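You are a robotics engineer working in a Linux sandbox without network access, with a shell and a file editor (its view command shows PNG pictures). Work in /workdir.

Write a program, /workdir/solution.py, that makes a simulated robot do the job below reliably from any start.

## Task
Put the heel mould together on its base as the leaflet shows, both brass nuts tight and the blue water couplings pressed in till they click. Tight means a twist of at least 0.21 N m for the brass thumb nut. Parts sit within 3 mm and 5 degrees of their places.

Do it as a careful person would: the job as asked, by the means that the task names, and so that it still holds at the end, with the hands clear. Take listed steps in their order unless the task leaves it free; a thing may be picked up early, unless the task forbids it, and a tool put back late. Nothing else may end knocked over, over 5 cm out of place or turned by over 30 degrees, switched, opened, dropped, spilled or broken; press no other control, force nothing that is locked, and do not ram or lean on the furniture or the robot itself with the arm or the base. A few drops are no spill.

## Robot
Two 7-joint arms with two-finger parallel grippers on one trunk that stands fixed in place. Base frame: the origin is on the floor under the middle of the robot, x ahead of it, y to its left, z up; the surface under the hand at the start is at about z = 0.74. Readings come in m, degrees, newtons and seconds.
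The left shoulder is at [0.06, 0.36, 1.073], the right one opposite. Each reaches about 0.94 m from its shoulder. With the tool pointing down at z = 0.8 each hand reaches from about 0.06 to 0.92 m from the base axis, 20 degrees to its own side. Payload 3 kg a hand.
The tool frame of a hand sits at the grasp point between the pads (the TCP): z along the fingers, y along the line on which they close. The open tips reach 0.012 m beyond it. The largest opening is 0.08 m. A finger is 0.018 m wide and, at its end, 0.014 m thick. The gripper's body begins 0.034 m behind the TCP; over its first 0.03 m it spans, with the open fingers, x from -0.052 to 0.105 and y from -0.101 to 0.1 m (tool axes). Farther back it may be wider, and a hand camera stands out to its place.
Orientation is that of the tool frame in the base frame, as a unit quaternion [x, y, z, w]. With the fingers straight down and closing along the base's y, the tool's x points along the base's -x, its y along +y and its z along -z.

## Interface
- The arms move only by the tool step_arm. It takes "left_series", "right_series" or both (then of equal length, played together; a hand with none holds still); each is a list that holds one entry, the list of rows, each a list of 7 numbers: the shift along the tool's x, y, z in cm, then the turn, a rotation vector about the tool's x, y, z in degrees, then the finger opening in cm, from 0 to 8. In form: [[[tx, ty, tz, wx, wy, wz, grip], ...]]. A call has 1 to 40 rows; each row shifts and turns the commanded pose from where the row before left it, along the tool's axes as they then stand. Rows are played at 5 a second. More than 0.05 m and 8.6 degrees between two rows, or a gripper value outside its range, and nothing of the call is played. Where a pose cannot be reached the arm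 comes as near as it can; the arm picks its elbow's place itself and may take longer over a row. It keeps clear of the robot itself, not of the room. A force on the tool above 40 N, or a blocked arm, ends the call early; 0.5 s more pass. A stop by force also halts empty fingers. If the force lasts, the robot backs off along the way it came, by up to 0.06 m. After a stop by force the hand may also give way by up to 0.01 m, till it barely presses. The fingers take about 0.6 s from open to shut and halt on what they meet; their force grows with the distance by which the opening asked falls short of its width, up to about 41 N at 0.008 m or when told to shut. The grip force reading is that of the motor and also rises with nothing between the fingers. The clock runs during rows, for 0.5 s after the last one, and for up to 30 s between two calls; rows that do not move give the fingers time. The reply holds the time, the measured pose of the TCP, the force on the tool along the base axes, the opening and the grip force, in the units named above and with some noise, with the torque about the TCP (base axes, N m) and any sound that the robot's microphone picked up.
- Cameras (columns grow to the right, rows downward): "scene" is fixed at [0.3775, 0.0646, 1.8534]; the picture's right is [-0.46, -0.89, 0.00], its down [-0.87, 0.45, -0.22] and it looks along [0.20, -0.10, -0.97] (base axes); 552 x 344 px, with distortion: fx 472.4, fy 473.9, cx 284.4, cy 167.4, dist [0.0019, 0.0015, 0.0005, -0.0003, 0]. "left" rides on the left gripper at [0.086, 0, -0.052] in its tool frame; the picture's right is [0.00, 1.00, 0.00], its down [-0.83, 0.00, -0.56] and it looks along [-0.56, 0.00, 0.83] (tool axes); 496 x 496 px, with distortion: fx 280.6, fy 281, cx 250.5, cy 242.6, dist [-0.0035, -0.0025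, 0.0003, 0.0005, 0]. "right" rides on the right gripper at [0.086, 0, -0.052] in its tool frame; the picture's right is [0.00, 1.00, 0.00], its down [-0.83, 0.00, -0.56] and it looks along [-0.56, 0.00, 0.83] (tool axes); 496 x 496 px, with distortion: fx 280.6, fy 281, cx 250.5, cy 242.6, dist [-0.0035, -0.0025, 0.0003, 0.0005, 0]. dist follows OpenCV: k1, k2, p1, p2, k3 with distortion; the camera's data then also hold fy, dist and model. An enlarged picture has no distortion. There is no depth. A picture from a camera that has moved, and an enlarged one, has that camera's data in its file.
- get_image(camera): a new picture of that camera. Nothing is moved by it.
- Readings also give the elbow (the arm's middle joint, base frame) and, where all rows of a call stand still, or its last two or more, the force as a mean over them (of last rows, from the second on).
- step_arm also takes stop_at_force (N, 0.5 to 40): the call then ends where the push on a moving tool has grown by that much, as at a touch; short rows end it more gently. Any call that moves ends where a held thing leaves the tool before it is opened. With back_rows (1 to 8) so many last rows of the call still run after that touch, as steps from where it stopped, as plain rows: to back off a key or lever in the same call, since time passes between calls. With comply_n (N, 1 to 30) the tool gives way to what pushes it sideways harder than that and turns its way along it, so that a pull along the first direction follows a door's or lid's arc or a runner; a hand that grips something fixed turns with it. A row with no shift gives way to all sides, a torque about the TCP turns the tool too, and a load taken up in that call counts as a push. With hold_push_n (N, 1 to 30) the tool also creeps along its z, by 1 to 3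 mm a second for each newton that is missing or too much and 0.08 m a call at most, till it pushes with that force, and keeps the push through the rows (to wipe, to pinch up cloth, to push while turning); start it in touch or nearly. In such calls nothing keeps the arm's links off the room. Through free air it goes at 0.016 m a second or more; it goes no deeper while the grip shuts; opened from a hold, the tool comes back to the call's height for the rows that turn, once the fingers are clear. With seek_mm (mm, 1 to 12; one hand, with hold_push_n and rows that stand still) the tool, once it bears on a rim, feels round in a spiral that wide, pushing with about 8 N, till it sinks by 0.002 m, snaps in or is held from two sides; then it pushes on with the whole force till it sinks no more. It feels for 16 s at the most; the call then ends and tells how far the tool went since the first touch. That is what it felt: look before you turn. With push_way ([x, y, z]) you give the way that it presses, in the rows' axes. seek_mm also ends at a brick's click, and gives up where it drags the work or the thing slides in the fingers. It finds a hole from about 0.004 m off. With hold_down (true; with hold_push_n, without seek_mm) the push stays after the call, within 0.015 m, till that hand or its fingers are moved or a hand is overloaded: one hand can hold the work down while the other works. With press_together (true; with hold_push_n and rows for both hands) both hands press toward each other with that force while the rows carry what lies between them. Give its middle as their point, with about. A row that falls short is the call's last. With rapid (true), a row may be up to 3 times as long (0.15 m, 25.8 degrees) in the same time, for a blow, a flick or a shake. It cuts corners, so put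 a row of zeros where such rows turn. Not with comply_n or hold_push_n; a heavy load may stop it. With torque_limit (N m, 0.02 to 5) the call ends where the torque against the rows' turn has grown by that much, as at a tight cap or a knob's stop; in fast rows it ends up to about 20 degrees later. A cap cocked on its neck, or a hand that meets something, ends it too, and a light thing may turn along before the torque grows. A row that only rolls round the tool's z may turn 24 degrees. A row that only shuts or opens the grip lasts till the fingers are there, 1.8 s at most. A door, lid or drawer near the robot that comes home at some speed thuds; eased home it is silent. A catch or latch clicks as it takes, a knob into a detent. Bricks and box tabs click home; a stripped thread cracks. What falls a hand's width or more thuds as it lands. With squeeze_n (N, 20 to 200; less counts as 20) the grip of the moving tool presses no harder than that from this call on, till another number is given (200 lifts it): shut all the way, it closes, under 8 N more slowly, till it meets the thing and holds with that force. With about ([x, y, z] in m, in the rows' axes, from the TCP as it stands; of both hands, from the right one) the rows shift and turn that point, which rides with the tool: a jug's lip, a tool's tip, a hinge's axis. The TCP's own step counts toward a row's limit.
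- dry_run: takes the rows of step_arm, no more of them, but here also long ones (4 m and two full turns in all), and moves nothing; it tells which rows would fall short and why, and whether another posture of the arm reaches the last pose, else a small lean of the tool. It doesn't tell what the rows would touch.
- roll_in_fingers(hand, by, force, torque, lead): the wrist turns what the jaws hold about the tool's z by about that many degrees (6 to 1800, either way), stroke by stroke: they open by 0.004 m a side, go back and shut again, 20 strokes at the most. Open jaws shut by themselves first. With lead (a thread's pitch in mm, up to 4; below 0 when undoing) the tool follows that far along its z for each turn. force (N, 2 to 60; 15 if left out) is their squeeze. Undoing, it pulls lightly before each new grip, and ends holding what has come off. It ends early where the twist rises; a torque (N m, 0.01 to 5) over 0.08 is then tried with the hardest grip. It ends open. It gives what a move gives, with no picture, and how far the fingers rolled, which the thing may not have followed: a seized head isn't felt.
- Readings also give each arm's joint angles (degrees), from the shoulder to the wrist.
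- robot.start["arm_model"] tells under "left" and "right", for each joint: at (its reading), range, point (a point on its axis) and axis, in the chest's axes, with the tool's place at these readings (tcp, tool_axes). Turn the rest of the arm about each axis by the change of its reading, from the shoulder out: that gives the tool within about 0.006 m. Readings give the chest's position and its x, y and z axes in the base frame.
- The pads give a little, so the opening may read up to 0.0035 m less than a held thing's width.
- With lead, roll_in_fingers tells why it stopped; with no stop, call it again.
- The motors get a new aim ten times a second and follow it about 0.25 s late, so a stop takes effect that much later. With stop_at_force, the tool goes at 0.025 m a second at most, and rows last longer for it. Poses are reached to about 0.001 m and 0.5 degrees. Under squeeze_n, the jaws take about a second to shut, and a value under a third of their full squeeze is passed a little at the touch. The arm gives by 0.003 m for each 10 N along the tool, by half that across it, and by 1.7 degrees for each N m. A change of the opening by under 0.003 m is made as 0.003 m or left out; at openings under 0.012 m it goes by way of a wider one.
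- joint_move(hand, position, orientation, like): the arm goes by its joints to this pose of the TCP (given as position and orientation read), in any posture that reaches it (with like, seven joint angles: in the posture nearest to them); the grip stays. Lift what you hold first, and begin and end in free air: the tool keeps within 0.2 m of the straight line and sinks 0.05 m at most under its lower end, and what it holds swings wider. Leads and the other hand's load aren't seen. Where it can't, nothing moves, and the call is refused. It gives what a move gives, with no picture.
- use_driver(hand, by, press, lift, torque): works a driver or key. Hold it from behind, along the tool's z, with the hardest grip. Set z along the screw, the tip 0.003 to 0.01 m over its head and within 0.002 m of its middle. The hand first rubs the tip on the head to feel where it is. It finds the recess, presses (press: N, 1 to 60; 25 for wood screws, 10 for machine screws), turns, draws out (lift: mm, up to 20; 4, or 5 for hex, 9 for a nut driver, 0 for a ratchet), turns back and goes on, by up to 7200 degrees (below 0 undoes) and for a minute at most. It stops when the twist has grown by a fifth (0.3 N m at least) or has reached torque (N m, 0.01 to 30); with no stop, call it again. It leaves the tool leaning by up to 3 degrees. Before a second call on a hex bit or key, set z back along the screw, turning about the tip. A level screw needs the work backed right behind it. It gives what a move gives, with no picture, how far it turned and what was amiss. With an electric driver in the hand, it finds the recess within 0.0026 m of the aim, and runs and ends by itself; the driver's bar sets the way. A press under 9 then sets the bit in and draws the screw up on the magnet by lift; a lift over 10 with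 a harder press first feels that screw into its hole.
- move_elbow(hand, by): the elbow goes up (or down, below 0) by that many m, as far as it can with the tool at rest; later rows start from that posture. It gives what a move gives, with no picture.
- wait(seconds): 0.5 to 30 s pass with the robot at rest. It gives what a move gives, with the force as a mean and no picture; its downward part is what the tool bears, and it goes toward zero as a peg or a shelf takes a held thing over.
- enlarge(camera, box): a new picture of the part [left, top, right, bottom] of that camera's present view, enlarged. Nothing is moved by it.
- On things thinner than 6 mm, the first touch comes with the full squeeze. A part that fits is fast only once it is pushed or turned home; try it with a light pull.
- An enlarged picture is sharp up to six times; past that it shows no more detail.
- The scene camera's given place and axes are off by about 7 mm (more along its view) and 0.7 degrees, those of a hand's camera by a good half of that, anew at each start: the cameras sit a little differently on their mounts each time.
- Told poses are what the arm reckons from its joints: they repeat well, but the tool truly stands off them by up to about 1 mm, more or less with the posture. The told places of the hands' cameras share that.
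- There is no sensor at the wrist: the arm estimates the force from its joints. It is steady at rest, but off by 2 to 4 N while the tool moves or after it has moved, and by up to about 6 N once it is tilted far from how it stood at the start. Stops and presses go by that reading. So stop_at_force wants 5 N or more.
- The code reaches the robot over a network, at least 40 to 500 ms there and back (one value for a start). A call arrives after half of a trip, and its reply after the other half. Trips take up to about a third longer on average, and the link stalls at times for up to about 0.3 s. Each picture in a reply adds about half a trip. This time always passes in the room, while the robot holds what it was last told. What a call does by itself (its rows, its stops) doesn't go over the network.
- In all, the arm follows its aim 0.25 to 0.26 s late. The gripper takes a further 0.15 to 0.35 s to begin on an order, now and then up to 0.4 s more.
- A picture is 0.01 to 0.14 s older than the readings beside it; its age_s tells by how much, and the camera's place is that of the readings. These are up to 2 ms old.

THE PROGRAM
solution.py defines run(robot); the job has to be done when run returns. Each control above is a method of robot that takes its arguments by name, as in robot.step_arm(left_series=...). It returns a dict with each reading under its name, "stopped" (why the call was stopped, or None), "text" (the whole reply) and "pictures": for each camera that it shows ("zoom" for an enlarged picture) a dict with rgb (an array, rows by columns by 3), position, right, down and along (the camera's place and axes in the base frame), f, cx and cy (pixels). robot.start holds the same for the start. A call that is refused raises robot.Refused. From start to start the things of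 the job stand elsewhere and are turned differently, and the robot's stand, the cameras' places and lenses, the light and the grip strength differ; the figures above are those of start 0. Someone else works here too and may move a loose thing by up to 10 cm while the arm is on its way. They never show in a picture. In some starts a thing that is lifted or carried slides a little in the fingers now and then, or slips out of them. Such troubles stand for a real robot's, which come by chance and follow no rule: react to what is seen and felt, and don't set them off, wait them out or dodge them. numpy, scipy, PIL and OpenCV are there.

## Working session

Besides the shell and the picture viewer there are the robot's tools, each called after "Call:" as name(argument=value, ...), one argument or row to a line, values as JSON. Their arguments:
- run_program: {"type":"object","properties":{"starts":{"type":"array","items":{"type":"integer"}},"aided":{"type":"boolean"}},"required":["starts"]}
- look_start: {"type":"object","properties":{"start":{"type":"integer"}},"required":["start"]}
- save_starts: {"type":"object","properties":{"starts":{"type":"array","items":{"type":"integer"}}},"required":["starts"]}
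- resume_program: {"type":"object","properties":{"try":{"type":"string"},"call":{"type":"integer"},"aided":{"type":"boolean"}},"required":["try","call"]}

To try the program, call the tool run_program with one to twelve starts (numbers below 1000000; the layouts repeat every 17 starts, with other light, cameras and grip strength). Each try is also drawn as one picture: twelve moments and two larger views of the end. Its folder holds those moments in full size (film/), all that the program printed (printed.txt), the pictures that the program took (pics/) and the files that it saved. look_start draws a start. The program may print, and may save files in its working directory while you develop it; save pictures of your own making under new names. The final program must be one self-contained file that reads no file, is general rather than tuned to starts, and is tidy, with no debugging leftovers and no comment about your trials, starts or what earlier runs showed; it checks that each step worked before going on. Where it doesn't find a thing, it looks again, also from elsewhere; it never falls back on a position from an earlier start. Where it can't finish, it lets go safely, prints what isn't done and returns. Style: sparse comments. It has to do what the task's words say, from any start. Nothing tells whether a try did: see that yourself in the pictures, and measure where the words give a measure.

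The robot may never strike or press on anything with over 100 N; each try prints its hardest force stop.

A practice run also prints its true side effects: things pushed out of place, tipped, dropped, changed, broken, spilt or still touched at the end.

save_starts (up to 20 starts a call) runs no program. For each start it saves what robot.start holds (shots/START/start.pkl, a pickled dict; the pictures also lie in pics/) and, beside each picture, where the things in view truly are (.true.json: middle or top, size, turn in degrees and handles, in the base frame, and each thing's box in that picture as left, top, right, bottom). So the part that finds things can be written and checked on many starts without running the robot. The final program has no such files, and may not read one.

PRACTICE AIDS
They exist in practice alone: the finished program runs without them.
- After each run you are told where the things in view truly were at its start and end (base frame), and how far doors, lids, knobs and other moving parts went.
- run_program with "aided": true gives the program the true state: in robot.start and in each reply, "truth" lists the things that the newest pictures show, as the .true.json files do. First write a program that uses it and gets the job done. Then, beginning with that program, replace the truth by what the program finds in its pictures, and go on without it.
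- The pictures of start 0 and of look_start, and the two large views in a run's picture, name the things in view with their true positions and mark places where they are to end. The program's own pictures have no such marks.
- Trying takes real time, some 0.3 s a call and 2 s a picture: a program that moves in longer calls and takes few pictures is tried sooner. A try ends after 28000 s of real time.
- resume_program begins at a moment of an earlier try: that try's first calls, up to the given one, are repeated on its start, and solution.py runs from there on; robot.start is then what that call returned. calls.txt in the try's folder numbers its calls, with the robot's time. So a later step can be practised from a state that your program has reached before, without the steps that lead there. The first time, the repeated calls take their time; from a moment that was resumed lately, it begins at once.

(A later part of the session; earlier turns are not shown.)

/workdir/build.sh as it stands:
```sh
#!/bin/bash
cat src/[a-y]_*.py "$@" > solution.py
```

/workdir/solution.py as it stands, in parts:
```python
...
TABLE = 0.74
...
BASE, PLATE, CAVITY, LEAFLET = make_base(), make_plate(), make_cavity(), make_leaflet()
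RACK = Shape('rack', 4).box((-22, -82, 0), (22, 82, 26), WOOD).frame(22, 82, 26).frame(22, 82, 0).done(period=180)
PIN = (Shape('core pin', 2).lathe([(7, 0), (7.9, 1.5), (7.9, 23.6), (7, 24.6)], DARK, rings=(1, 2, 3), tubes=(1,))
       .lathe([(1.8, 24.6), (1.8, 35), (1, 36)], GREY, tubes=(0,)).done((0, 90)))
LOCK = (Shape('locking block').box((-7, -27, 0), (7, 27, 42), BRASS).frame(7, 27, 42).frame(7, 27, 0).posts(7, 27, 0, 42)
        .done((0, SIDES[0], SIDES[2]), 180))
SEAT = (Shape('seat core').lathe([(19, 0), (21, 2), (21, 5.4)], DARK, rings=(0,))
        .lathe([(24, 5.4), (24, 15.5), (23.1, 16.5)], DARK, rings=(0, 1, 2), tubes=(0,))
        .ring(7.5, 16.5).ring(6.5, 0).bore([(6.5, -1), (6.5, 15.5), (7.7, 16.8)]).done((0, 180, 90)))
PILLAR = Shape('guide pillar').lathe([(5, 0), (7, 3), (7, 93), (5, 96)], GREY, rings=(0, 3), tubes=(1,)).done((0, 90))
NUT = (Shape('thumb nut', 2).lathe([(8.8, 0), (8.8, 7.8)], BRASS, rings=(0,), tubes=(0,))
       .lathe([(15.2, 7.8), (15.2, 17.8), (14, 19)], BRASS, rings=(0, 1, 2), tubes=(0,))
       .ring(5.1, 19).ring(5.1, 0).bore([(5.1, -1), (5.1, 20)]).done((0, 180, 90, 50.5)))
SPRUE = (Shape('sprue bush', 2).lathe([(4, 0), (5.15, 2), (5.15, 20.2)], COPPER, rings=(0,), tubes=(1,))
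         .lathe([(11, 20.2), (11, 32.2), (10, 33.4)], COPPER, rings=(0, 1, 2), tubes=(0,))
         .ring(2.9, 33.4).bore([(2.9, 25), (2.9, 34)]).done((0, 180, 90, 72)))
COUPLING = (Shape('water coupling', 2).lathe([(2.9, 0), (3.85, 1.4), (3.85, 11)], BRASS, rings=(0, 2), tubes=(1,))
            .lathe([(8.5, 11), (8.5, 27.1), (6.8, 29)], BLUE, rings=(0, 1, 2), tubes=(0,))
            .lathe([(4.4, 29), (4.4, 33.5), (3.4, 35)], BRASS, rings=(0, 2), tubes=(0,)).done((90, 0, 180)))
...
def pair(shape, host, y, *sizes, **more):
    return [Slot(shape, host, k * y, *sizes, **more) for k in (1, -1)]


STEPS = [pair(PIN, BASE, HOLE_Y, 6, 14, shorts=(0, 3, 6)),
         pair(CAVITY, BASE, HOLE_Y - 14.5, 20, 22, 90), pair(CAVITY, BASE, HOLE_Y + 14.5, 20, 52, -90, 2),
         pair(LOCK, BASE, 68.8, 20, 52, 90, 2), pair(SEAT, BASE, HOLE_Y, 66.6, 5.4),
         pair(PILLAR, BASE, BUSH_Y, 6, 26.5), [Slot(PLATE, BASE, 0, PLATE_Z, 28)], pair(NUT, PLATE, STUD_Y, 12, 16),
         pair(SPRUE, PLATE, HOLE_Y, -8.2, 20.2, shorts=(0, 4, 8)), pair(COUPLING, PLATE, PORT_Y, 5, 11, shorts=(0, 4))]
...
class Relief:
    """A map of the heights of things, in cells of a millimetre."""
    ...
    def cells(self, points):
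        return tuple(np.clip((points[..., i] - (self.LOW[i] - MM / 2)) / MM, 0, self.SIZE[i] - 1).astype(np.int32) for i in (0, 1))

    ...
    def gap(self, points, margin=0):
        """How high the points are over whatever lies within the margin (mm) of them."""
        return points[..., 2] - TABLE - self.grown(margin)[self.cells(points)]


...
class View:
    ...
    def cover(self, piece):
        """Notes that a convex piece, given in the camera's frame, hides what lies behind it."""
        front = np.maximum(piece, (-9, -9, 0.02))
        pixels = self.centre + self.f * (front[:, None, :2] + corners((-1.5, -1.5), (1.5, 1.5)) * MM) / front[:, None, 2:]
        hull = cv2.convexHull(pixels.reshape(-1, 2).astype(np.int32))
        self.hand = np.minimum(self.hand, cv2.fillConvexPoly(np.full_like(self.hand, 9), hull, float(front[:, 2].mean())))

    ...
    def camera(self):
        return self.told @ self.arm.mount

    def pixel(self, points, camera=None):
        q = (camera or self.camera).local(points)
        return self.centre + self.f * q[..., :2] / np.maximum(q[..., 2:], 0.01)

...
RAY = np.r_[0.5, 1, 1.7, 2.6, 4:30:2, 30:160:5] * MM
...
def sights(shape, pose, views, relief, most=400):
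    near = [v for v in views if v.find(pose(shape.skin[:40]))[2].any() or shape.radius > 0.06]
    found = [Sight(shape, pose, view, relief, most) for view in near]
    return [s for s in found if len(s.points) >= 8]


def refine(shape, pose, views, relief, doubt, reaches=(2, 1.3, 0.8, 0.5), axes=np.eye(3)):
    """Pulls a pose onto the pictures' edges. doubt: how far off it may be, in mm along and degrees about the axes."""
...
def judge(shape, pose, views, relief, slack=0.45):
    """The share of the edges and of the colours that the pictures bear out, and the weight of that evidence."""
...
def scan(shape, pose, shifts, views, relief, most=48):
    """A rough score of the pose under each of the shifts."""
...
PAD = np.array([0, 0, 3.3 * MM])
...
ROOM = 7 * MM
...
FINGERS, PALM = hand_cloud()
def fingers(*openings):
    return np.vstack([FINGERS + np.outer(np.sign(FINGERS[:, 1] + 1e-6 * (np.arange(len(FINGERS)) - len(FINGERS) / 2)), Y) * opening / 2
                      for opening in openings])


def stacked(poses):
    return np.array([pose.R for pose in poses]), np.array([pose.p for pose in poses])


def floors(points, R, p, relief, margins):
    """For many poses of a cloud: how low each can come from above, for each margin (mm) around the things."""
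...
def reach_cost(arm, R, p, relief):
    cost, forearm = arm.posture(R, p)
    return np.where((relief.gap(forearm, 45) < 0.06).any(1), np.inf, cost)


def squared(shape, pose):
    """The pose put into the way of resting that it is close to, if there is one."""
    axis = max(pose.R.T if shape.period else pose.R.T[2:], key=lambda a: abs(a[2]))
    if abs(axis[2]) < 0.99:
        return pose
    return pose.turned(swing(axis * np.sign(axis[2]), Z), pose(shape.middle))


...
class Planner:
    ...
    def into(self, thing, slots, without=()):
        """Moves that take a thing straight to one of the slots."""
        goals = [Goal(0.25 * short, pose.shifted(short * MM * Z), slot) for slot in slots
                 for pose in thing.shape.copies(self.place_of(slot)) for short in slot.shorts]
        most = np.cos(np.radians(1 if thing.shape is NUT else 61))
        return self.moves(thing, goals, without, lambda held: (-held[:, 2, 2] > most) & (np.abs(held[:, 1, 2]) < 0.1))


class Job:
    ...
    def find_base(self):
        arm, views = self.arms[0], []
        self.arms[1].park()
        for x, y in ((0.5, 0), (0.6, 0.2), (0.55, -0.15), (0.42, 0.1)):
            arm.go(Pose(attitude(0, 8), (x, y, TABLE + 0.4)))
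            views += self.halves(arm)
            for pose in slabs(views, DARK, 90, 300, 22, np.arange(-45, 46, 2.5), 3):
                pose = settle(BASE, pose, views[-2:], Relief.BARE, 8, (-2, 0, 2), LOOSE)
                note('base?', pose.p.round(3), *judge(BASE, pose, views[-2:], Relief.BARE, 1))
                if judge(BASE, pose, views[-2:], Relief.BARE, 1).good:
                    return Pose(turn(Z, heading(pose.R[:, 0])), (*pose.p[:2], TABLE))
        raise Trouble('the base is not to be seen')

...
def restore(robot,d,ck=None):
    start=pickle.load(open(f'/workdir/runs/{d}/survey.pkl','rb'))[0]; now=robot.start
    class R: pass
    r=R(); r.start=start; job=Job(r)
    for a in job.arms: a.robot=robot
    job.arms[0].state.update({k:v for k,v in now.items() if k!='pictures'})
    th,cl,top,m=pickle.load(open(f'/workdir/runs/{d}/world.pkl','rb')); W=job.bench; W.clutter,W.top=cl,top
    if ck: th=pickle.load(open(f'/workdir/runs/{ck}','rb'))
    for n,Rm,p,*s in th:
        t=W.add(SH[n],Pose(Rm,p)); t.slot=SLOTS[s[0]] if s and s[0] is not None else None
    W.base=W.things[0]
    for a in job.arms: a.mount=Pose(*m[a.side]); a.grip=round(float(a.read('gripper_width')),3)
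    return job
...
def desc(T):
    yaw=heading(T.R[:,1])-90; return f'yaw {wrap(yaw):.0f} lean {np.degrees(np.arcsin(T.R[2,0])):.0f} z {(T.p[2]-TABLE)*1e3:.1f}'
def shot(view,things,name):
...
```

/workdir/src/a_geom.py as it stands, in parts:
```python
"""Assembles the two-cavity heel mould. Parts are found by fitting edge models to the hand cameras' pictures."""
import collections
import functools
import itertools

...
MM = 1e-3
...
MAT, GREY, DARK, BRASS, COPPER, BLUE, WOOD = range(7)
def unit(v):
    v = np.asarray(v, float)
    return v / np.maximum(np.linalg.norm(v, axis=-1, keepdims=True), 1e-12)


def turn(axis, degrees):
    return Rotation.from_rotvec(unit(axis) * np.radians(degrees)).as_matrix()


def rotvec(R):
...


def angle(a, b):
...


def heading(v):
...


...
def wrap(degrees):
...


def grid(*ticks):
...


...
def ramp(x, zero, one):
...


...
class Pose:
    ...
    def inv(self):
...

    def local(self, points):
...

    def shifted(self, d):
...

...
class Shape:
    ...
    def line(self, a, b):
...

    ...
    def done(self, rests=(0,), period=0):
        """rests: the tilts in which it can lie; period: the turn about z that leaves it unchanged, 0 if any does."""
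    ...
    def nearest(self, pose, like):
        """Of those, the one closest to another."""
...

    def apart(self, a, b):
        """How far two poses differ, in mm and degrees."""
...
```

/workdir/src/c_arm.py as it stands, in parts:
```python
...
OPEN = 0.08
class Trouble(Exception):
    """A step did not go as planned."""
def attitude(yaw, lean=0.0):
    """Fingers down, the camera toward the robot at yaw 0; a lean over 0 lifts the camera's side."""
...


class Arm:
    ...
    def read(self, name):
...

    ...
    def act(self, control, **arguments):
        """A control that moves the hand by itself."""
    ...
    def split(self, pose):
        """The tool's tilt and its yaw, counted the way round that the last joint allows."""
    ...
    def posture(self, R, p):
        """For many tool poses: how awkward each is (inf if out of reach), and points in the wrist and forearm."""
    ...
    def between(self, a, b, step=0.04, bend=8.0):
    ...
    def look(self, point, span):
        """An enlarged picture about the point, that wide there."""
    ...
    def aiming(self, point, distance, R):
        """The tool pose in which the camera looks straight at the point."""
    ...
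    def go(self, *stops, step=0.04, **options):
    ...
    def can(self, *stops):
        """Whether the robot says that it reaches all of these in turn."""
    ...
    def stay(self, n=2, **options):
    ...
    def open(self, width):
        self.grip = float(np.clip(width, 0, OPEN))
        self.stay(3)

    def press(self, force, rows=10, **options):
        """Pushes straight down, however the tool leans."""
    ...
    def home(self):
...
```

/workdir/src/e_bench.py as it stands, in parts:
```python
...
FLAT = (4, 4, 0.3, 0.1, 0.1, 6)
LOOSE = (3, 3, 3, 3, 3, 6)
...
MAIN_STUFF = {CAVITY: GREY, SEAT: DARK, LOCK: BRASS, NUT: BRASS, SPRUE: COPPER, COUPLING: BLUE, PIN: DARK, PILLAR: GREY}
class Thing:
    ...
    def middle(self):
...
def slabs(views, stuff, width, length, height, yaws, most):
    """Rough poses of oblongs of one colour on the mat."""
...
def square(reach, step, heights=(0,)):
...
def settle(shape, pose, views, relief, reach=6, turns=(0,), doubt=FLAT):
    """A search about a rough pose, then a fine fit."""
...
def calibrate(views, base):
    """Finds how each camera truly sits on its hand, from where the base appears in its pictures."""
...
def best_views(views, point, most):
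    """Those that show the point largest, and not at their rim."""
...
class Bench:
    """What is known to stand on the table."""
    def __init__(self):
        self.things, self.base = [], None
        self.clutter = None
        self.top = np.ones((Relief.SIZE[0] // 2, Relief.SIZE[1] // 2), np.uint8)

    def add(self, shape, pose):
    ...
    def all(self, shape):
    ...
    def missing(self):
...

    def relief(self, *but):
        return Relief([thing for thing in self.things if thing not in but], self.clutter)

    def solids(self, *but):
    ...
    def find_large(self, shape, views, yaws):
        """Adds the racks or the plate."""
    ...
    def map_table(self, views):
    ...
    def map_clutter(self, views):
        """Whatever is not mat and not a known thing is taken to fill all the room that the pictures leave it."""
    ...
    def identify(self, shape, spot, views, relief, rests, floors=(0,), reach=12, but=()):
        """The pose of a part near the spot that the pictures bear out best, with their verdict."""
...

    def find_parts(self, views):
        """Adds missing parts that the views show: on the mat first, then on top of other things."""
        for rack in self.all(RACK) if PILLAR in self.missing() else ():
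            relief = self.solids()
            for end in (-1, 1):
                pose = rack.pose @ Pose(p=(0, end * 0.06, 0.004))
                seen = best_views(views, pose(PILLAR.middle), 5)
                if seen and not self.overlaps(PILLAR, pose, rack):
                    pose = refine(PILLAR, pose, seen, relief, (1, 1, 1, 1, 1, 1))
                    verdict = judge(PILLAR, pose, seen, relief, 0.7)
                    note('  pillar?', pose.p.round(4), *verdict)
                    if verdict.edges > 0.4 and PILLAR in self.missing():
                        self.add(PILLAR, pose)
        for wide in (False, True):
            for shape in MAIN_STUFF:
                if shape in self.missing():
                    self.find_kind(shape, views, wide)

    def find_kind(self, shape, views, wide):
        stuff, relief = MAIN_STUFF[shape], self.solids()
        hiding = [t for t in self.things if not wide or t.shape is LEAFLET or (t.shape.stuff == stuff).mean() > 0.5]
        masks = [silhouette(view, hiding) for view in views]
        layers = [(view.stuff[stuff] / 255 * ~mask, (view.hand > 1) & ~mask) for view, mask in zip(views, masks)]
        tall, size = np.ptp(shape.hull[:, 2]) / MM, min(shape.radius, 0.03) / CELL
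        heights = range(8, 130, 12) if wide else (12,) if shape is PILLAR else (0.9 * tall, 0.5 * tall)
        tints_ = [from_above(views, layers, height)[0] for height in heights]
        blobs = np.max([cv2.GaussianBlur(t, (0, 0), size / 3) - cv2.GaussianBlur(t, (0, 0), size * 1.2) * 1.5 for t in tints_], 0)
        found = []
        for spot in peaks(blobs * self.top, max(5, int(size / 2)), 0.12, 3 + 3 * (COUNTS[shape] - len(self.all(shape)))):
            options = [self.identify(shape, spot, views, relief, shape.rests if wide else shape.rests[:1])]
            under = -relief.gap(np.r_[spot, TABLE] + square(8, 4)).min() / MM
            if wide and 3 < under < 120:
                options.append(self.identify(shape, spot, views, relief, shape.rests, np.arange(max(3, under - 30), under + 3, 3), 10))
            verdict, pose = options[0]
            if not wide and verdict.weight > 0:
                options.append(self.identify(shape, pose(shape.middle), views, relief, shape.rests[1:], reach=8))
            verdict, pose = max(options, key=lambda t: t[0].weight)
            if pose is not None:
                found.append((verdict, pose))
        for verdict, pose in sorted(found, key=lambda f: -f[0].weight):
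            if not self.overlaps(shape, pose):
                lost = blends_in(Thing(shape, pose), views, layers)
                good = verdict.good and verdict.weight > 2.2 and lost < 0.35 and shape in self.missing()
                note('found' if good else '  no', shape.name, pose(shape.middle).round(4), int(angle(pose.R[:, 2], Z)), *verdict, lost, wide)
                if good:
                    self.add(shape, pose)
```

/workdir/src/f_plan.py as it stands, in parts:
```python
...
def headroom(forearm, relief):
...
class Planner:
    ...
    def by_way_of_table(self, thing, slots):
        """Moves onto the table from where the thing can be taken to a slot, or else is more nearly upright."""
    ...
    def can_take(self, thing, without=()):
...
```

```bash
cd /workdir && cat > src/g_work.py <<'EOF'


HAND = np.vstack([PALM, fingers(0, OPEN / 2, OPEN)])
TOUCH = 10


class Worker:
    """Carries out single moves and keeps the bench up to date."""

    def __init__(self, bench, arms):
        self.bench, self.arms = bench, arms
        self.move = self.held = None

    def routes(self, arm, start, target, load=None, but=()):
        """Ways over everything from one pose to another, straight or by the near side of the table; the best first."""
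        relief, found = self.bench.relief(*but, least=0.05), []
        cloud = HAND if load is None else np.vstack([HAND, load])
        inward = [Pose(end.R, np.clip(end.p, (0.47, -0.45, 0), (0.5, 0.45, 9))) for end in (start, target)]
        for via in ([], inward[:1], inward[1:], inward):
            ends = [start, *via, target]
            R, p = stacked([start] + [pose for a, b in zip(ends, ends[1:]) for pose in arm.between(a, b, 0.012, 5)])
            floor = floors(cloud, R, p, relief, (10,)).max() + 0.012
            for floor in floor + 0.02 * np.arange(8):
                cost, forearm = arm.posture(R, np.maximum(p, (-9, -9, floor)))
                if headroom(forearm, relief).min() > 0:
                    break
            raised = [Pose(end.R, np.maximum(end.p, (-9, -9, floor))) for end in ends]
            found.append((floor + 0.04 * len(via) + 0.3 * (cost.max() == np.inf), raised + [target]))
            if found[0][0] < TABLE + 0.17:
                yield found.pop()[1]
                found.append((np.inf, None))
        yield from (stops for cost, stops in sorted(found, key=lambda f: f[0]) if stops)

    def fly(self, arm, target):
        load = self.held(self.move.thing.shape.skin[:500]) if self.held and self.move.arm is arm else None
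        for stops in self.routes(arm, arm.aim, target, load):
            if arm.can(*stops):
                return self.drive(arm, *[stop for stop in stops[:-1] for _ in range(3)], target, target)
        raise Trouble(f'the {arm.side} hand finds no way')

    def park(self, arm):
        if np.linalg.norm(arm.pose.p - arm.home.p) > 0.02:
            self.fly(arm, arm.home)

    def travel(self, arm, target):
        for other in self.arms:
            if other is not arm:
                self.park(other)
        self.fly(arm, target)

    def drive(self, arm, *stops, **options):
        """A move that may be stopped only by a touch that it feels for."""
        reply = arm.go(*stops, **options)
        self.check_hold()
        if reply['stopped'] and 'stop_at_force' not in options:
            raise Trouble(f'the {arm.side} hand was stopped: {reply["stopped"]}')
        return reply

    def check_hold(self):
        if self.held and self.move.arm.width < 3 * MM:
            thing, self.held, pose = self.move.thing, None, self.move.arm.pose @ self.held
            self.bench.leads.append(pose(thing.shape.middle))
            raise Trouble(f'the {thing.shape.name} slipped out')

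    def lower(self, arm, end, past=1.5 * MM):
        """Goes down to a pose, or till it touches; gives how far short of it the hand stays."""
        if arm.aim.p[2] > end.p[2] + 0.03 and not self.held:
            self.drive(arm, end.shifted(0.012 * Z), step=5 * MM, stop_at_force=TOUCH)
        if arm.aim.p[2] < end.p[2] + 0.03 or self.held:
            self.drive(arm, end.shifted(-past * Z), step=2 * MM, stop_at_force=TOUCH)
        note('  lower', ((arm.pose.p - end.p) / MM).round(1), arm.read('ft_force').round(1), arm.state['stopped'])
        return arm.pose.p[2] - end.p[2]

    def over(self, pose, least=0.06):
        """The pose raised till the hand is clear of everything, however wide it opens."""
        floor = floors(HAND, *stacked([pose]), self.bench.relief(), (10,))[0, 0]
        return Pose(pose.R, (*pose.p[:2], max(pose.p[2] + least, floor + 0.012)))

    def peer(self, point, distance, span, count=2):
        """Pictures of a place from several sides."""
        relief, options, views = self.bench.relief(), [], []
        marks = point + square(span / MM / 4, span / MM / 8)
        marks = marks[relief.gap(marks) > -0.03] if (relief.gap(marks) > -0.03).any() else marks
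        for arm in self.arms:
            poses = [arm.aiming(point, distance * k, attitude(yaw, lean)) for k in (1, 1.35) for yaw in range(0, 360, 30) for lean in (-12, 4, 20)]
            R, p = stacked(poses)
            costs = reach_cost(arm, R, p, relief) + np.where(floors(HAND[::3], R, p, relief, (15,))[:, 0] + 0.02 > p[:, 2], np.inf, 0)
            for pose, cost in zip(poses, costs):
                eye = pose(arm.lens.p)
                hidden = (relief.gap(marks[:, None] + unit(eye - marks)[:, None] * RAY[10:, None]) < 0).any(1).mean()
                cost += 6 * hidden + 3 * np.linalg.norm(eye - point) / distance + abs(arm.split(pose)[1] - arm.split(arm.pose)[1]) / 300
                options.append([cost + 0.5 * (np.linalg.norm(arm.pose.p - arm.home.p) < 0.02), arm, pose, eye - point])
        for _ in range(count + 4):
            cost, arm, pose, way = min(options, key=lambda option: option[0])
            if cost == np.inf or len(views) == count:
                break
            for option in options:
                option[0] += 4 * ramp(angle(option[3], way), 50, 5)
            with contextlib.suppress(Trouble):
                arm.grip = OPEN
                self.travel(arm, pose)
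                views.append(arm.look(point, span))
        return views

    def confirm(self, arm, thing):
        """Fits a thing anew from where the hand hovers; gives how it has shifted, if only a little."""
        shape, bench, old = thing.shape, self.bench, squared(thing.shape, thing.pose)
        views, relief = [arm.look(thing.middle, 2 * shape.radius + 0.04)], bench.solids(thing)
        pose = settle(shape, old, views, relief, 5)
        verdict = judge(shape, pose, views, relief, 0.6)
        shot(views[0], [(shape, pose)], 'confirm')
        note('  confirm', *verdict, *shape.apart(pose, old))
        if verdict.edges < 0.78 and shape in MAIN_STUFF:
            other = bench.identify(shape, thing.middle, views, relief, shape.rests, (max(0, bench.lift(thing)),), but=(thing,))
            note('  identify', *other[0])
            if other[0].edges > verdict.edges + 0.06:
                verdict, pose = other
        if not verdict.good or verdict.edges < 0.5:
            bench.lose(thing)
            raise Trouble(f'the {shape.name} is not where it was')
        thing.pose = shape.nearest(squared(shape, pose), old)
        shift, turned = shape.apart(thing.pose, old)
        if shift > 2.5 or turned > 4:
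            raise Trouble(f'the {shape.name} lies otherwise than thought')
        return thing.pose @ old.inv()

    def take(self, move):
        arm, thing = move.arm, move.thing
        arm.grip = OPEN
        self.travel(arm, self.over(move.grasp))
        grasp = self.confirm(arm, thing) @ move.grasp
        held = grasp.inv() @ thing.pose
        routes = self.routes(arm, grasp, move.goal.pose @ held.inv(), held(thing.shape.skin[:500]), (thing,))
        if not any(arm.can(grasp, *stops) for stops in routes):
            raise Trouble('the move is out of reach')
        arm.open(move.width + ROOM)
        self.drive(arm, *[self.over(grasp)] * 2)
        if self.lower(arm, grasp, 0) > 2.5 * MM:
            raise Trouble(f'something is in the way of the {thing.shape.name}')
        held = held.shifted((arm.pose.inv() @ thing.pose).p * (1, 0, 1) - held.p * (1, 0, 1))
        arm.open(0)
        note('  shut', arm.width / MM, move.width / MM)
        if not 0.6 * move.width < arm.width < move.width + 2 * MM:
            arm.open(move.width + ROOM)
            raise Trouble(f'the grip on the {thing.shape.name} failed')
        self.bench.things.remove(thing)
        self.move, self.held = move._replace(grasp=grasp), held
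        self.drive(arm, grasp.shifted(0.03 * Z), step=4 * MM)

    def in_hand(self):
        """Sees how the part sits in the fingers."""
        arm, shape = self.move.arm, self.move.thing.shape
        tool, start = arm.pose, arm.pose @ self.held
        views = [arm.look(start(shape.middle), 2 * shape.radius + 0.025)]
        pose = refine(shape, start, views, Relief.BARE, (1, 1, 1, 0.4, 0.6, 0.4), axes=tool.R)
        verdict, tries = judge(shape, pose, views, Relief.BARE), []
        if verdict.edges < 0.8:
            steps = grid(range(-12, 13), [0], range(-12, 13))
            for degrees in range(-27, 28, 3):
                turned = start.turned(turn(tool.R[:, 1], degrees), tool(PAD))
                score = scan(shape, turned, steps @ tool.R.T * MM, views, Relief.BARE, 100) - np.linalg.norm(steps, axis=1) / 200
                tries.append((score.max() - abs(degrees) / 500, turned.shifted(tool.R @ steps[score.argmax()] * MM)))
            for _, rough in sorted(tries, key=lambda t: -t[0])[:4]:
                other = refine(shape, rough, views, Relief.BARE, (2, 1, 2, 0.5, 3, 0.5), axes=tool.R)
                if judge(shape, other, views, Relief.BARE).edges > verdict.edges + 0.05:
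                    verdict, pose = judge(shape, other, views, Relief.BARE), other
        shot(views[0], [(shape, pose)], 'hand')
        note('  in hand', *verdict, ((pose(shape.middle) - start(shape.middle)) @ tool.R / MM).round(1), np.degrees(rotvec(pose.R @ start.R.T) @ tool.R).round(1))
        if verdict.edges > 0.45:
            self.held = tool.inv() @ pose

    def host_shift(self, arm, slot):
        """How far a slot seems to lie from where it is thought to be, as this hand sees it now."""
        host, view = self.bench.all(slot.host)[0], arm.view(5, 5, 490, 490)
        for piece in self.move.thing.shape.pieces if self.held else ():
            view.cover(view.camera.local((arm.pose @ self.held)(piece)))
        relief = self.bench.solids(host)
        pose = refine(host.shape, host.pose, [view], relief, (1, 1, 0.3, 0.05, 0.05, 0.1), (1.5, 1, 0.6))
        verdict, shift = judge(host.shape, pose, [view], relief), pose(slot.local.p) - host.pose(slot.local.p)
        shot(view, [(host.shape, pose)], 'host')
        note('  host', *verdict, (shift / MM).round(1))
        return shift * (verdict.edges > 0.45)

    def insert(self):
        arm, goal, slot = self.move.arm, self.move.goal, self.move.goal.slot
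        aside = self.bench.all(slot.host)[0].pose.R @ slot.aside
        hover = aside + (slot.entry + 0.012) * Z
        self.travel(arm, (goal.pose @ self.held.inv()).shifted(hover))
        for _ in range(3):
            self.in_hand()
            end = goal.pose.shifted(self.host_shift(arm, slot)) @ self.held.inv()
            self.drive(arm, *[end.shifted(hover)] * 3, step=5 * MM)
            if aside.any() and self.lower(arm, end.shifted(aside + 0.016 * Z), 0) < 2 * MM:
                self.drive(arm, end.shifted(0.016 * Z), stop_at_force=TOUCH)
            short = self.lower(arm, end)
            if slot.shape is NUT:
                if short < slot.entry - 0.5 * MM:
                    return
            elif short > 1.5 * MM:
                reply = arm.press(12, 4, seek_mm=3)
                self.check_hold()
                short = arm.pose.p[2] - end.p[2]
                note('  seek', ((arm.pose.p - end.p) / MM).round(1), reply['text'][:300])
            if short < min(slot.entry / 2, 6 * MM):
                return
            self.drive(arm, Pose(end.R, (*arm.pose.p[:2], end.p[2] + hover[2])), step=4 * MM)
        raise Trouble(f'the {slot.name} does not go in')

    def set_down(self, end):
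        self.travel(self.move.arm, end.shifted(0.02 * Z))
        return self.lower(self.move.arm, end, 1 * MM)

    def let_go(self, pose):
        """Opens a little and rises; the part is taken to be at the pose."""
        arm, thing = self.move.arm, self.move.thing
        thing.pose, self.held = pose, None
        self.bench.things.append(thing)
        if arm.grip == 0:
            arm.open(max(arm.width, self.move.width) + 5 * MM)
        self.drive(arm, arm.pose.shifted(0.02 * Z), step=4 * MM)
        self.drive(arm, self.over(arm.aim, 0.035))
        arm.open(OPEN)

    def check_seat(self, arm, thing, slot):
        """How high over its place a part is seen (in m), or None if it is not seen there."""
        shape, place, relief = thing.shape, thing.pose, self.bench.solids(thing)
        views, shifts = [arm.look(thing.middle, 2 * shape.radius + 0.04)], np.outer(np.arange(0, 14), Z) * MM
        starts = place, place.shifted(shifts[scan(shape, place, shifts, views, relief, 100).argmax()])
        fits = [refine(shape, start, views, relief, (0.4, 0.4, 3, 1, 1, 1)) for start in starts]
        verdict, pose = max(((judge(shape, fit, views, relief), fit) for fit in fits), key=lambda pair: pair[0].edges)
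        shot(views[0], [(shape, pose)], 'seat')
        off = pose(shape.middle) - thing.middle
        note('  seated', *verdict, (off / MM).round(1), shape.apart(pose, place)[1])
        if verdict.edges > 0.45 and np.linalg.norm(off[:2]) < 2.2 * MM and shape.apart(pose, place)[1] < 3.5:
            return off[2]

    def tighten(self, arm):
        for _ in range(8):
            reply = arm.act('roll_in_fingers', by=1800, force=15, torque=0.35, lead=1.25)
            note('  roll', arm.pose.p.round(4), arm.width, reply['stopped'], reply['text'])
            if reply['stopped']:
                break
        arm.grip = arm.width

    def transfer(self, move):
        arm, thing, goal, origin = move.arm, move.thing, move.goal, move.thing.pose
        note('==', thing.shape.name, 'to', goal.slot.name if goal.slot else goal.pose.p.round(3), arm.side, move.cost, desc(move.grasp), '>', desc(goal.pose @ squared(thing.shape, thing.pose).inv() @ move.grasp), 'clock', arm.state['clock'])
        try:
            self.take(move)
            if goal.slot:
                self.insert()
            elif self.set_down(goal.pose @ self.held.inv()) > 0.015:
                raise Trouble('the place on the table is not free')
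        except Trouble:
            if self.held:
                self.set_down(origin @ self.held.inv())
                self.let_go(origin)
            raise
        if goal.slot and thing.shape is NUT:
            self.tighten(arm)
        self.let_go(goal.settled)
        if not goal.slot:
            with contextlib.suppress(Trouble):
                self.confirm(arm, thing)
            return
        high = self.check_seat(arm, thing, goal.slot)
        if high is None:
            self.bench.lose(thing)
            raise Trouble(f'the {goal.slot.name} is not seen in its place')
        thing.slot = goal.slot

    def pull(self, plate, pull):
        arm = pull.arm
        note('== pull', arm.side, pull.opening, desc(pull.start), np.linalg.norm(pull.start.p - pull.end.p))
        arm.grip = OPEN
        self.travel(arm, self.over(pull.start))
        self.confirm(arm, plate)
        if not arm.can(pull.start, pull.end, self.over(pull.end)):
            raise Trouble('the plate is out of reach')
        arm.open(pull.opening)
        if self.lower(arm, pull.start, 0) > 3 * MM:
            raise Trouble('something is in the way behind the plate')
        self.bench.lose(plate)
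        self.drive(arm, pull.end, pull.end, step=4 * MM, stop_at_force=25)
        note('  pulled', ((arm.pose.p - pull.end.p) / MM).round(1), arm.read('ft_force'), arm.state['stopped'])
        clear = arm.pose.shifted(2 * MM * unit(pull.start.p - pull.end.p))
        self.drive(arm, clear, clear, clear.shifted(0.03 * Z), step=4 * MM)
EOF
cat > src/h_job.py <<'EOF'


class Job:
    def __init__(self, robot):
        state = dict(robot.start)
        self.arms, self.bench = [Arm(robot, state, side) for side in ('left', 'right')], Bench()
        self.planner, self.worker = Planner(self.bench, self.arms), Worker(self.bench, self.arms)

    def halves(self, arm, pose):
        self.worker.travel(arm, pose)
        return [arm.view(5, 30, 295, 320), arm.view(200, 30, 490, 320)]

    def find_base(self):
        views = []
        for x, y in ((0.5, 0), (0.6, 0.2), (0.55, -0.15), (0.42, 0.1)):
            views += self.halves(self.arms[0], Pose(attitude(0, 8), (x, y, TABLE + 0.4)))
            for pose in slabs(views, DARK, 90, 300, 22, np.arange(-45, 46, 2.5), 3):
                pose = settle(BASE, pose, views[-2:], Relief.BARE, 8, (-2, 0, 2), LOOSE)
                if judge(BASE, pose, views[-2:], Relief.BARE, 1).good:
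                    return Pose(turn(Z, heading(pose.R[:, 0])), (*pose.p[:2], TABLE))
        raise Trouble('the base is not to be seen')

    def sweep(self, base, round_base=False):
        """Pictures of the whole table."""
        views = []
        for arm in self.arms:
            k = np.sign(arm.shoulder[1])
            for x, y, lean in ((-0.2, 0.1, 14), (-0.18, 0.31, 14), (0, 0.31, 12), (0.15, 0.3, 6), (0.14, 0.1, 6), (-0.02, 0.1, 14)):
                with contextlib.suppress(Trouble):
                    views += self.halves(arm, arm.aiming(base((x, k * y, 0)), 0.35, attitude(0, lean)))
            for yaw, lean in ((60, 5), (-80, 5), (-170, 15)) if round_base else ():
                with contextlib.suppress(Trouble):
                    self.worker.travel(arm, arm.aiming(base((0, k * 0.04, 0.03)), 0.25, attitude(k * yaw, lean)))
                    views += [arm.look(base((0, k * y, 0.03)), 0.2) for y in (0.09, -0.04)]
        return views

    def survey(self):
        bench, base = self.bench, self.find_base()
        views = self.sweep(base, True)
        bench.map_table(views)
        bench.base = bench.add(BASE, calibrate(views, base))
        bench.add(LEAFLET, settle(LEAFLET, bench.base.pose.shifted(0.193 * X), views, bench.solids(), 30, (-3, 0, 3)))
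        bench.find(views)
        bench.map_clutter(views)
        if bench.missing():
            bench.map_clutter(self.follow_hunches(views))

    def follow_hunches(self, views):
        """Looks closely where something like a missing part was seen."""
        bench, seen = self.bench, []
        for _ in range(6):
            hunches = [h for h in bench.hunches if h[1] in bench.missing() and all(np.linalg.norm(h[2] - old) > 0.02 for old in seen)]
            if hunches:
                _, shape, point = max(hunches, key=lambda hunch: hunch[0])
                note('hunch', shape.name, point.round(3))
                seen.append(point)
                close = self.worker.peer(point, 0.17, 2 * shape.radius + 0.07, 3)
                views = views + close
                bench.find(close)
        return views

    def search(self, shape):
        """Looks for a missing part: first where it was last seen, then all over the table."""
        bench = self.bench
        bench.hunches = []
        while bench.leads and shape in bench.missing():
            views = self.worker.peer(np.r_[bench.leads.pop()[:2], TABLE + 0.02], 0.27, 0.32)
            bench.review(views)
            bench.find(views)
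            self.follow_hunches(views)
        if shape in bench.missing():
            views = self.sweep(bench.base.pose)
            bench.review(views)
            bench.find(views)
            self.follow_hunches(views)

    def persist(self, done, step, tries):
        """Repeats a step till it is done, whatever goes wrong in it."""
        for _ in range(tries):
            if done():
                return
            try:
                step()
            except Trouble as trouble:
                print('Retrying:', trouble)
            checkpoint(self)
        if not done():
            raise Trouble('too many tries')

    def carry(self, moves):
        try:
            self.worker.transfer(moves[0])
        except Trouble:
            self.planner.failed.append(moves[0].grasp)
            raise

    def put_aside(self, thing, depth=0):
        """One move toward getting a thing onto a free part of the table."""
        riders = self.bench.riders(thing)
        if riders:
            return self.put_aside(riders[0], depth)
        moves = self.planner.aside(thing)
        self.carry(moves) if moves else self.make_room(thing, depth)

    def make_room(self, thing, depth=0):
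        near = sorted((t for t in self.bench.loose() if t is not thing), key=lambda t: np.linalg.norm(t.middle - thing.middle))[:5]
        for group in [[t] for t in near] + [near[:n] for n in range(2, len(near) + 1)]:
            if depth < 2 and self.planner.can_take(thing, group):
                return self.put_aside(group[0], depth + 1)
        self.bench.lose(thing)
        raise Trouble(f'no grip is found on the {thing.shape.name}')

    def plate_is_near(self):
        return any(self.bench.base.pose.local(plate.middle)[0] < 0 for plate in self.bench.all(PLATE))

    def fetch_plate(self):
        """Once the blocks stand, there is no room for a hand between them and the leaflet."""
        bench = self.bench
        if not bench.all(PLATE):
            return self.search(PLATE)
        plate = bench.all(PLATE)[0]
        centre = bench.base.pose.local(plate.middle)
        hindering = bench.riders(plate)
        moves = [] if hindering else self.planner.aside(plate)
        if moves:
            return self.carry(moves)
        for thing in bench.loose():
            x, y, _ = bench.base.pose.local(thing.middle)
            if thing is not plate and 0.04 < x < centre[0] and abs(y - centre[1]) < 0.15 + thing.shape.radius:
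                hindering.append(thing)
        if hindering:
            return self.put_aside(hindering[0])
        pulls = self.planner.pulls(plate)
        self.worker.pull(plate, pulls[0]) if pulls else self.make_room(plate)

    def empty(self, slots):
        return [slot for slot in slots if not any(thing.slot is slot for thing in self.bench.things)]

    def fill(self, slots):
        """One move toward filling one of the slots."""
        bench, shape = self.bench, slots[0].shape
        loose = [thing for thing in bench.loose() if thing.shape is shape]
        if not loose or bench.leads and bench.missing():
            return self.search(bench.missing()[0] if loose else shape)
        free = [thing for thing in loose if not bench.riders(thing)]
        moves = sorted((move for thing in free for move in self.planner.into(thing, slots)[:1]), key=lambda move: move.cost)
        strays = [thing for thing in bench.riders(bench.base) if not moves or thing is not moves[0].thing]
        if strays:
            return self.put_aside(strays[0])
        for thing in () if moves else free:
            moves = moves or self.planner.by_way_of_table(thing, slots)
        if moves:
            return self.carry(moves)
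        self.make_room(free[0]) if free else self.put_aside(bench.riders(loose[0])[0])

    def assemble(self):
        if not any(thing.slot for thing in self.bench.things):
            self.persist(self.plate_is_near, self.fetch_plate, 16)
        for step in STEPS:
            self.persist(lambda: not self.empty(step), lambda: self.fill(self.empty(step)), 20)

    def finish(self):
        for arm in self.arms:
            with contextlib.suppress(Trouble):
                self.worker.park(arm)
        undone = self.empty([slot for step in STEPS for slot in step])
        print('Not done: ' + ', '.join(slot.name for slot in undone) if undone else 'The mould is assembled.')


def run(robot):
    job = Job(robot)
    try:
        job.survey()
        job.assemble()
    except Trouble as trouble:
        print('Giving up:', trouble)
    job.finish()
EOF
python3 - <<'EOF'
import re
p='/workdir/src/e_bench.py'; s=open(p).read()
s=s.replace("""        self.things, self.base = [], None
        self.clutter = None
""","""        self.things, self.base, self.leads, self.hunches = [], None, [], []
        self.clutter = np.zeros(Relief.SIZE, np.float32)
""")
s=s.replace("""    def relief(self, *but):
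        return Relief([thing for thing in self.things if thing not in but], self.clutter)
""","""    def loose(self):
        return [t for t in self.things if t.slot is None and t.shape not in (BASE, LEAFLET, RACK)]

    def lose(self, thing):
        self.things.remove(thing)
        self.leads.append(thing.middle)

    def lift(self, thing):
        \"\"\"How high over the table it lies, in mm.\"\"\"
        return (thing.pose(thing.shape.hull)[:, 2].min() - TABLE) / MM

    def riders(self, thing):
        \"\"\"The loose parts that lie on it.\"\"\"
        own = Relief([thing])
        return [t for t in self.loose() if self.lift(t) > self.lift(thing) + 2 and (own.map[own.cells(t.pose(t.shape.hull))] > 0).any()]

    def relief(self, *but, least=0.0):
        return Relief([thing for thing in self.things if thing not in but], np.maximum(self.clutter, least))
""")
s=s.replace("""    def find_parts(self, views):
        \"\"\"Adds missing parts that the views show: on the mat first, then on top of other things.\"\"\"
""","""    def review(self, views):
        \"\"\"Forgets the loose things that the views show to be gone.\"\"\"
        for thing in self.loose() + self.all(RACK):
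            seen, relief = best_views(views, thing.middle, 3), self.solids(thing)
            if sum(len(s.points) for s in sights(thing.shape, thing.pose, seen, relief)) > 40:
                verdict = judge(thing.shape, refine(thing.shape, thing.pose, seen, relief, FLAT), seen, relief, 0.7)
                if verdict.edges < 0.35:
                    note('gone', thing.shape.name, thing.middle.round(3), *verdict)
                    self.lose(thing)

    def find(self, views):
        \"\"\"Adds missing things that the views show: on the mat first, then on top of other things.\"\"\"
        for shape, step in ((RACK, 5), (PLATE, 2.5)):
            if shape in self.missing() and views:
                self.find_large(shape, views, np.arange(0, 180, step))
""")
s=s.replace("""                if shape in self.missing():
                    self.find_kind(shape, views, wide)""","""                if shape in self.missing() and views:
                    self.find_kind(shape, views, wide)""")
s=s.replace("""                if good:
                    self.add(shape, pose)""","""                if good:
                    self.add(shape, pose)
                elif verdict.weight > 0.8:
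                    self.hunches.append((verdict.weight - 2 * lost, shape, pose(shape.middle)))""")
open(p,'w').write(s)
p='/workdir/src/a_geom.py'; s=open(p).read()
s=s.replace("import collections\n","import collections\nimport contextlib\n"); open(p,'w').write(s)
p='/workdir/src/c_arm.py'; s=open(p).read()
s=s.replace("""        self.stay(3)
""","""        self.stay(4)
"""); open(p,'w').write(s)
EOF
cat > src/a_note.py <<'EOF'


import pickle, time
def note(*words):
    print(*[np.round(w, 2) if isinstance(w, (float, np.floating)) else w for w in words])
CALLS=[0]; SHOTS=[0]; T0=time.time()
def desc(T):
    yaw=heading(T.R[:,1])-90; return f'yaw {wrap(yaw):.0f} lean {np.degrees(np.arcsin(T.R[2,0])):.0f} z {(T.p[2]-TABLE)*1e3:.1f}'
def shot(view,things,name):
    im=cv2.resize((255*(view.rgb/255.)**0.75).astype(np.uint8),None,fx=2,fy=2)
    for sh,T in things:
        for s in sights(sh,T,[view],Relief.BARE):
            P=T(s.points); t=s.tangents@T.R.T*sh.pitch*MM*.3
            for a,b in zip(view.pixel(P-t),view.pixel(P+t)):
                cv2.line(im,tuple((((a+.5)*2-.5)*16).astype(int).tolist()),tuple((((b+.5)*2-.5)*16).astype(int).tolist()),(255,0,0),1,cv2.LINE_AA,4)
    SHOTS[0]+=1; cv2.imwrite(f's{SHOTS[0]:03d}_{name}.jpg',im[::-1,::-1,::-1]); print(f'  s{SHOTS[0]:03d}',end='')
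def checkpoint(job):
    SLOTS=[s for step in STEPS for s in step]; W=job.bench; st=job.arms[0].state
    name=f"ck_{st['clock']:.1f}.pkl"
    pickle.dump(dict(things=[(t.shape.name,t.pose.R,t.pose.p,SLOTS.index(t.slot) if t.slot else None,{k:v for k,v in t.__dict__.items() if k not in ('shape','pose','slot')}) for t in W.things],
        clutter=(W.clutter[::2,::2]/MM).round().astype(np.uint8),top=np.packbits(W.top),leads=W.leads,
        arms=[(a.mount.R,a.mount.p,a.lens.R,a.lens.p,a.grip,a.aim.R,a.aim.p) for a in job.arms],
        state={k:v for k,v in st.items() if k!='pictures'},pictures={k:{q:(w if q!='rgb' else w.shape) for q,w in v.items()} for k,v in st['pictures'].items()}),open(name,'wb'))
    print('CK',name,'real',round(time.time()-T0))
def restore(robot,path):
    c=pickle.load(open('/workdir/runs/'+path,'rb')); SLOTS=[s for step in STEPS for s in step]
    SH={s.name:s for s in (BASE,PLATE,CAVITY,PIN,LOCK,SEAT,PILLAR,NUT,SPRUE,COUPLING,RACK,LEAFLET)}
    class R: pass
    r=R(); r.start=dict(c['state'],pictures={k:dict(v,rgb=np.zeros(v['rgb'],np.uint8)) for k,v in c['pictures'].items()}); job=Job(r); W=job.bench
    for a,(mR,mp,lR,lp,g,aR,ap) in zip(job.arms,c['arms']): a.robot,a.mount,a.lens,a.grip,a.aim=robot,Pose(mR,mp),Pose(lR,lp),g,Pose(aR,ap)
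    for n,Rm,p,s,more in c['things']:
        t=W.add(SH[n],Pose(Rm,p)); t.slot=SLOTS[s] if s is not None else None; t.__dict__.update(more)
    W.base=W.things[0]; W.leads=c['leads']; W.top=np.unpackbits(c['top'])[:W.top.size].reshape(W.top.shape)
    W.clutter=cv2.resize(c['clutter'].astype(np.float32)*MM,Relief.SIZE[::-1],interpolation=cv2.INTER_NEAREST)
    return job
EOF
./build.sh && python3 -c "
import solution" && echo ok
```

```text
ok
```

```bash
cd /workdir && python3 - <<'EOF'
p='/workdir/src/g_work.py'; s=open(p).read()
old=s[s.index("        if arm.aim.p[2] > end.p[2] + 0.03 and not self.held:"):s.index("        note('  lower'")]
s=s.replace(old,"""        if self.held or not self.drive(arm, end.shifted(0.012 * Z), step=5 * MM, stop_at_force=TOUCH)['stopped']:
            self.drive(arm, end.shifted(-past * Z), step=2 * MM, stop_at_force=TOUCH)
""")
open(p,'w').write(s)
EOF
cat > res.sh <<'EOF'
#!/bin/bash
# res.sh TRY CLOCK [body.py] : builds solution.py that resumes from that checkpoint; prints the call number
cat src/[a-y]_*.py > solution.py
cat >> solution.py <<EOT

def run(robot):
    job = restore(robot, '$1/ck_$2.pkl')
    try:
        body(job)
    except Trouble as trouble:
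        print('Giving up:', trouble)
        job.finish()
def body(job):
    job.assemble(); job.finish()
EOT
[ -n "$3" ] && cat $3 >> solution.py
grep -n " $2" runs/$1/calls.txt | cut -c1-100 | tail -3
EOF
chmod +x res.sh; ./build.sh; head -5 runs/014_start34/calls.txt; tail -3 runs/014_start34/calls.txt
```

```text
1 2.4 s step_arm
2 4.1 s step_arm
3 4.2 s enlarge
4 4.3 s enlarge
5 7.2 s step_arm
136 188.0 s step_arm
137 189.3 s step_arm
138 189.3 s enlarge
```

Call:
run_program(
  starts=[34],
)

```text
start 34: the program ran to its end; ended at 1827 s after 805 calls; force stops 0; side effects: none; picture: runs/016_start34/film.png
truly, at the start (base frame, m): mould cover plate middle [0.778, 0.012, 0.748], turned -87.0 degrees; core pin middle [0.53, 0.297, 0.758], turned -72.0 degrees; cavity block middle [0.441, 0.255, 0.766], turned -45.0 degrees; cavity block middle [0.607, 0.206, 0.766], turned 114.0 degrees; brass locking block middle [0.701, 0.085, 0.761], turned 149.0 degrees; seat core middle [0.526, -0.12, 0.748], turned -84.0 degrees; guide pillar middle [0.762, 0.305, 0.792], turned -80.0 degrees; copper sprue bush middle [0.545, 0.106, 0.756], turned 67.0 degrees; core pin middle [0.717, -0.061, 0.758], turned -55.0 degrees; cavity block middle [0.55, -0.224, 0.766], turned -36.0 degrees; cavity block middle [0.499, -0.319, 0.766], turned -139.0 degrees; brass locking block middle [0.701, -0.193, 0.761], turned 58.0 degrees; seat core middle [0.465, -0.203, 0.748], turned 34.0 degrees; guide pillar middle [0.765, -0.275, 0.792], turned -90.0 degrees; copper sprue bush middle [0.803, -0.337, 0.756], turned 126.0 degrees; brass thumb nut middle [0.418, 0.126, 0.749], turned -39.0 degrees
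truly, at the end (base frame, m): mould cover plate middle [0.312, -0.196, 0.748], turned -59.0 degrees; core pin middle [0.635, 0.037, 0.764], turned -56.0 degrees; cavity block middle [0.635, -0.056, 0.786], turned -90.0 degrees; cavity block middle [0.635, -0.012, 0.786], turned 90.0 degrees; brass locking block middle [0.635, 0.074, 0.781], turned 90.0 degrees; seat core middle [0.526, -0.12, 0.748], turned -84.0 degrees; guide pillar middle [0.762, 0.305, 0.792], turned -80.0 degrees; copper sprue bush middle [0.545, 0.106, 0.756], turned 67.0 degrees; core pin middle [0.635, -0.027, 0.764], turned -176.0 degrees; cavity block middle [0.635, 0.023, 0.786], turned -90.0 degrees; cavity block middle [0.635, 0.052, 0.786], turned 90.0 degrees; brass locking block middle [0.317, 0.027, 0.761], turned -90.0 degrees; seat core middle [0.465, -0.203, 0.748], turned 34.0 degrees; guide pillar middle [0.765, -0.275, 0.792], turned -90.0 degrees; copper sprue bush middle [0.803, -0.337, 0.756], turned 126.0 degrees; water coupling middle [0.508, 0.162, 0.748], turned 54.0 degrees
ded pose now lies on the row's line, as far along as the tool got
  seek [ 3.2 -3.3 52.2] clock: 1757.2
left_position: [0.6384, -0.0746, 0.8491]
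left_orientation: [-0.688, 0.703, -0.128, -0.13]
left_ft_force: [0.6, -1.3, 3.0]
left_mean force: [-1.01, -1.71, 5.77]
left_moment: [0.01, -0.22, -0.07]
left_gripper_width: 0.054
left_gripper_force: 41.0
left_joint angles: [29.5, 42.3, 6.3, 93.7
  s112  in hand 0.88 0.86 9.94 [-0.4 -0.   0.6] [-0.  -0.5  0.1]
  s113  host 0.72 0.9 14.48 [0.  0.4 0.1]
  lower [-0.  -1.5 35.4] [-0.7 -1.1 -2.1] stopped in row 10 (left hand): the force on the tool changed by as much as was asked; the commanded pose now lies on the row's line, as far along as the tool got
  lower [-0.4 -3.6 51.3] [-0.4 -0.6 -1.5] stopped in row 5 (left hand): the force on the tool changed by as much as was asked; the commanded pose now lies on the row's line, as far along as the tool got
  seek [-1.1 -6.2 51.1] clock: 1781.1
left_position: [0.6343, -0.0778, 0.8487]
left_orientation: [-0.693, 0.696, -0.134, -0.133]
left_ft_force: [-2.0, -1.4, 5.5]
left_mean force: [-1.21, -1.83, 6.01]
left_moment: [0.41, -0.22, -0.24]
left_gripper_width: 0.054
left_gripper_force: 40.8
left_joint angles: [30.0, 41.9, 6.2, 94
  s114  in hand 0.8 0.99 9.86 [-1.2  0.1 -0.9] [ 0.1 -5.5 -0. ]
  s115  host 0.72 0.9 14.51 [-0.3  0.4  0.1]
  lower [-0.1 -0.5 35.5] [ 0.5 -1.7 -2.7] stopped in row 9 (left hand): the force on the tool changed by as much as was asked; the commanded pose now lies on the row's line, as far along as the tool got
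  lower [ 0.1 -2.5 51.5] [ 0.2 -1.9 -2.7] stopped in row 4 (left hand): the force on the tool changed by as much as was asked; the commanded pose now lies on the row's line, as far along as the tool got
  seek [ 2.3 -3.  50.7] clock: 1804.8
left_position: [0.6375, -0.0745, 0.8487]
left_orientation: [-0.686, 0.689, -0.165, -0.166]
left_ft_force: [-0.7, -3.1, 2.3]
left_mean force: [-0.38, -1.94, 5.68]
left_moment: [0.19, -0.42, 0.08]
left_gripper_width: 0.054
left_gripper_force: 41.3
left_joint angles: [25.6, 42.0, 10.4, 95
  lower [ 0.3  0.1 -0.4] [-0.4 -1.8 -0.9] None
Retrying: the locking block at -69 mm does not go in
CK ck_1821.8.pkl real 2247
Giving up: too many tries
Not done: locking block at -69 mm, seat core at +32 mm, seat core at -32 mm, guide pillar at +96 mm, guide pillar at -96 mm, cover plate, thumb nut at +128 mm, thumb nut at -128 mm, sprue bush at +32 mm, sprue bush at -32 mm, water coupling at +64 mm, water coupling at -64 mm
```

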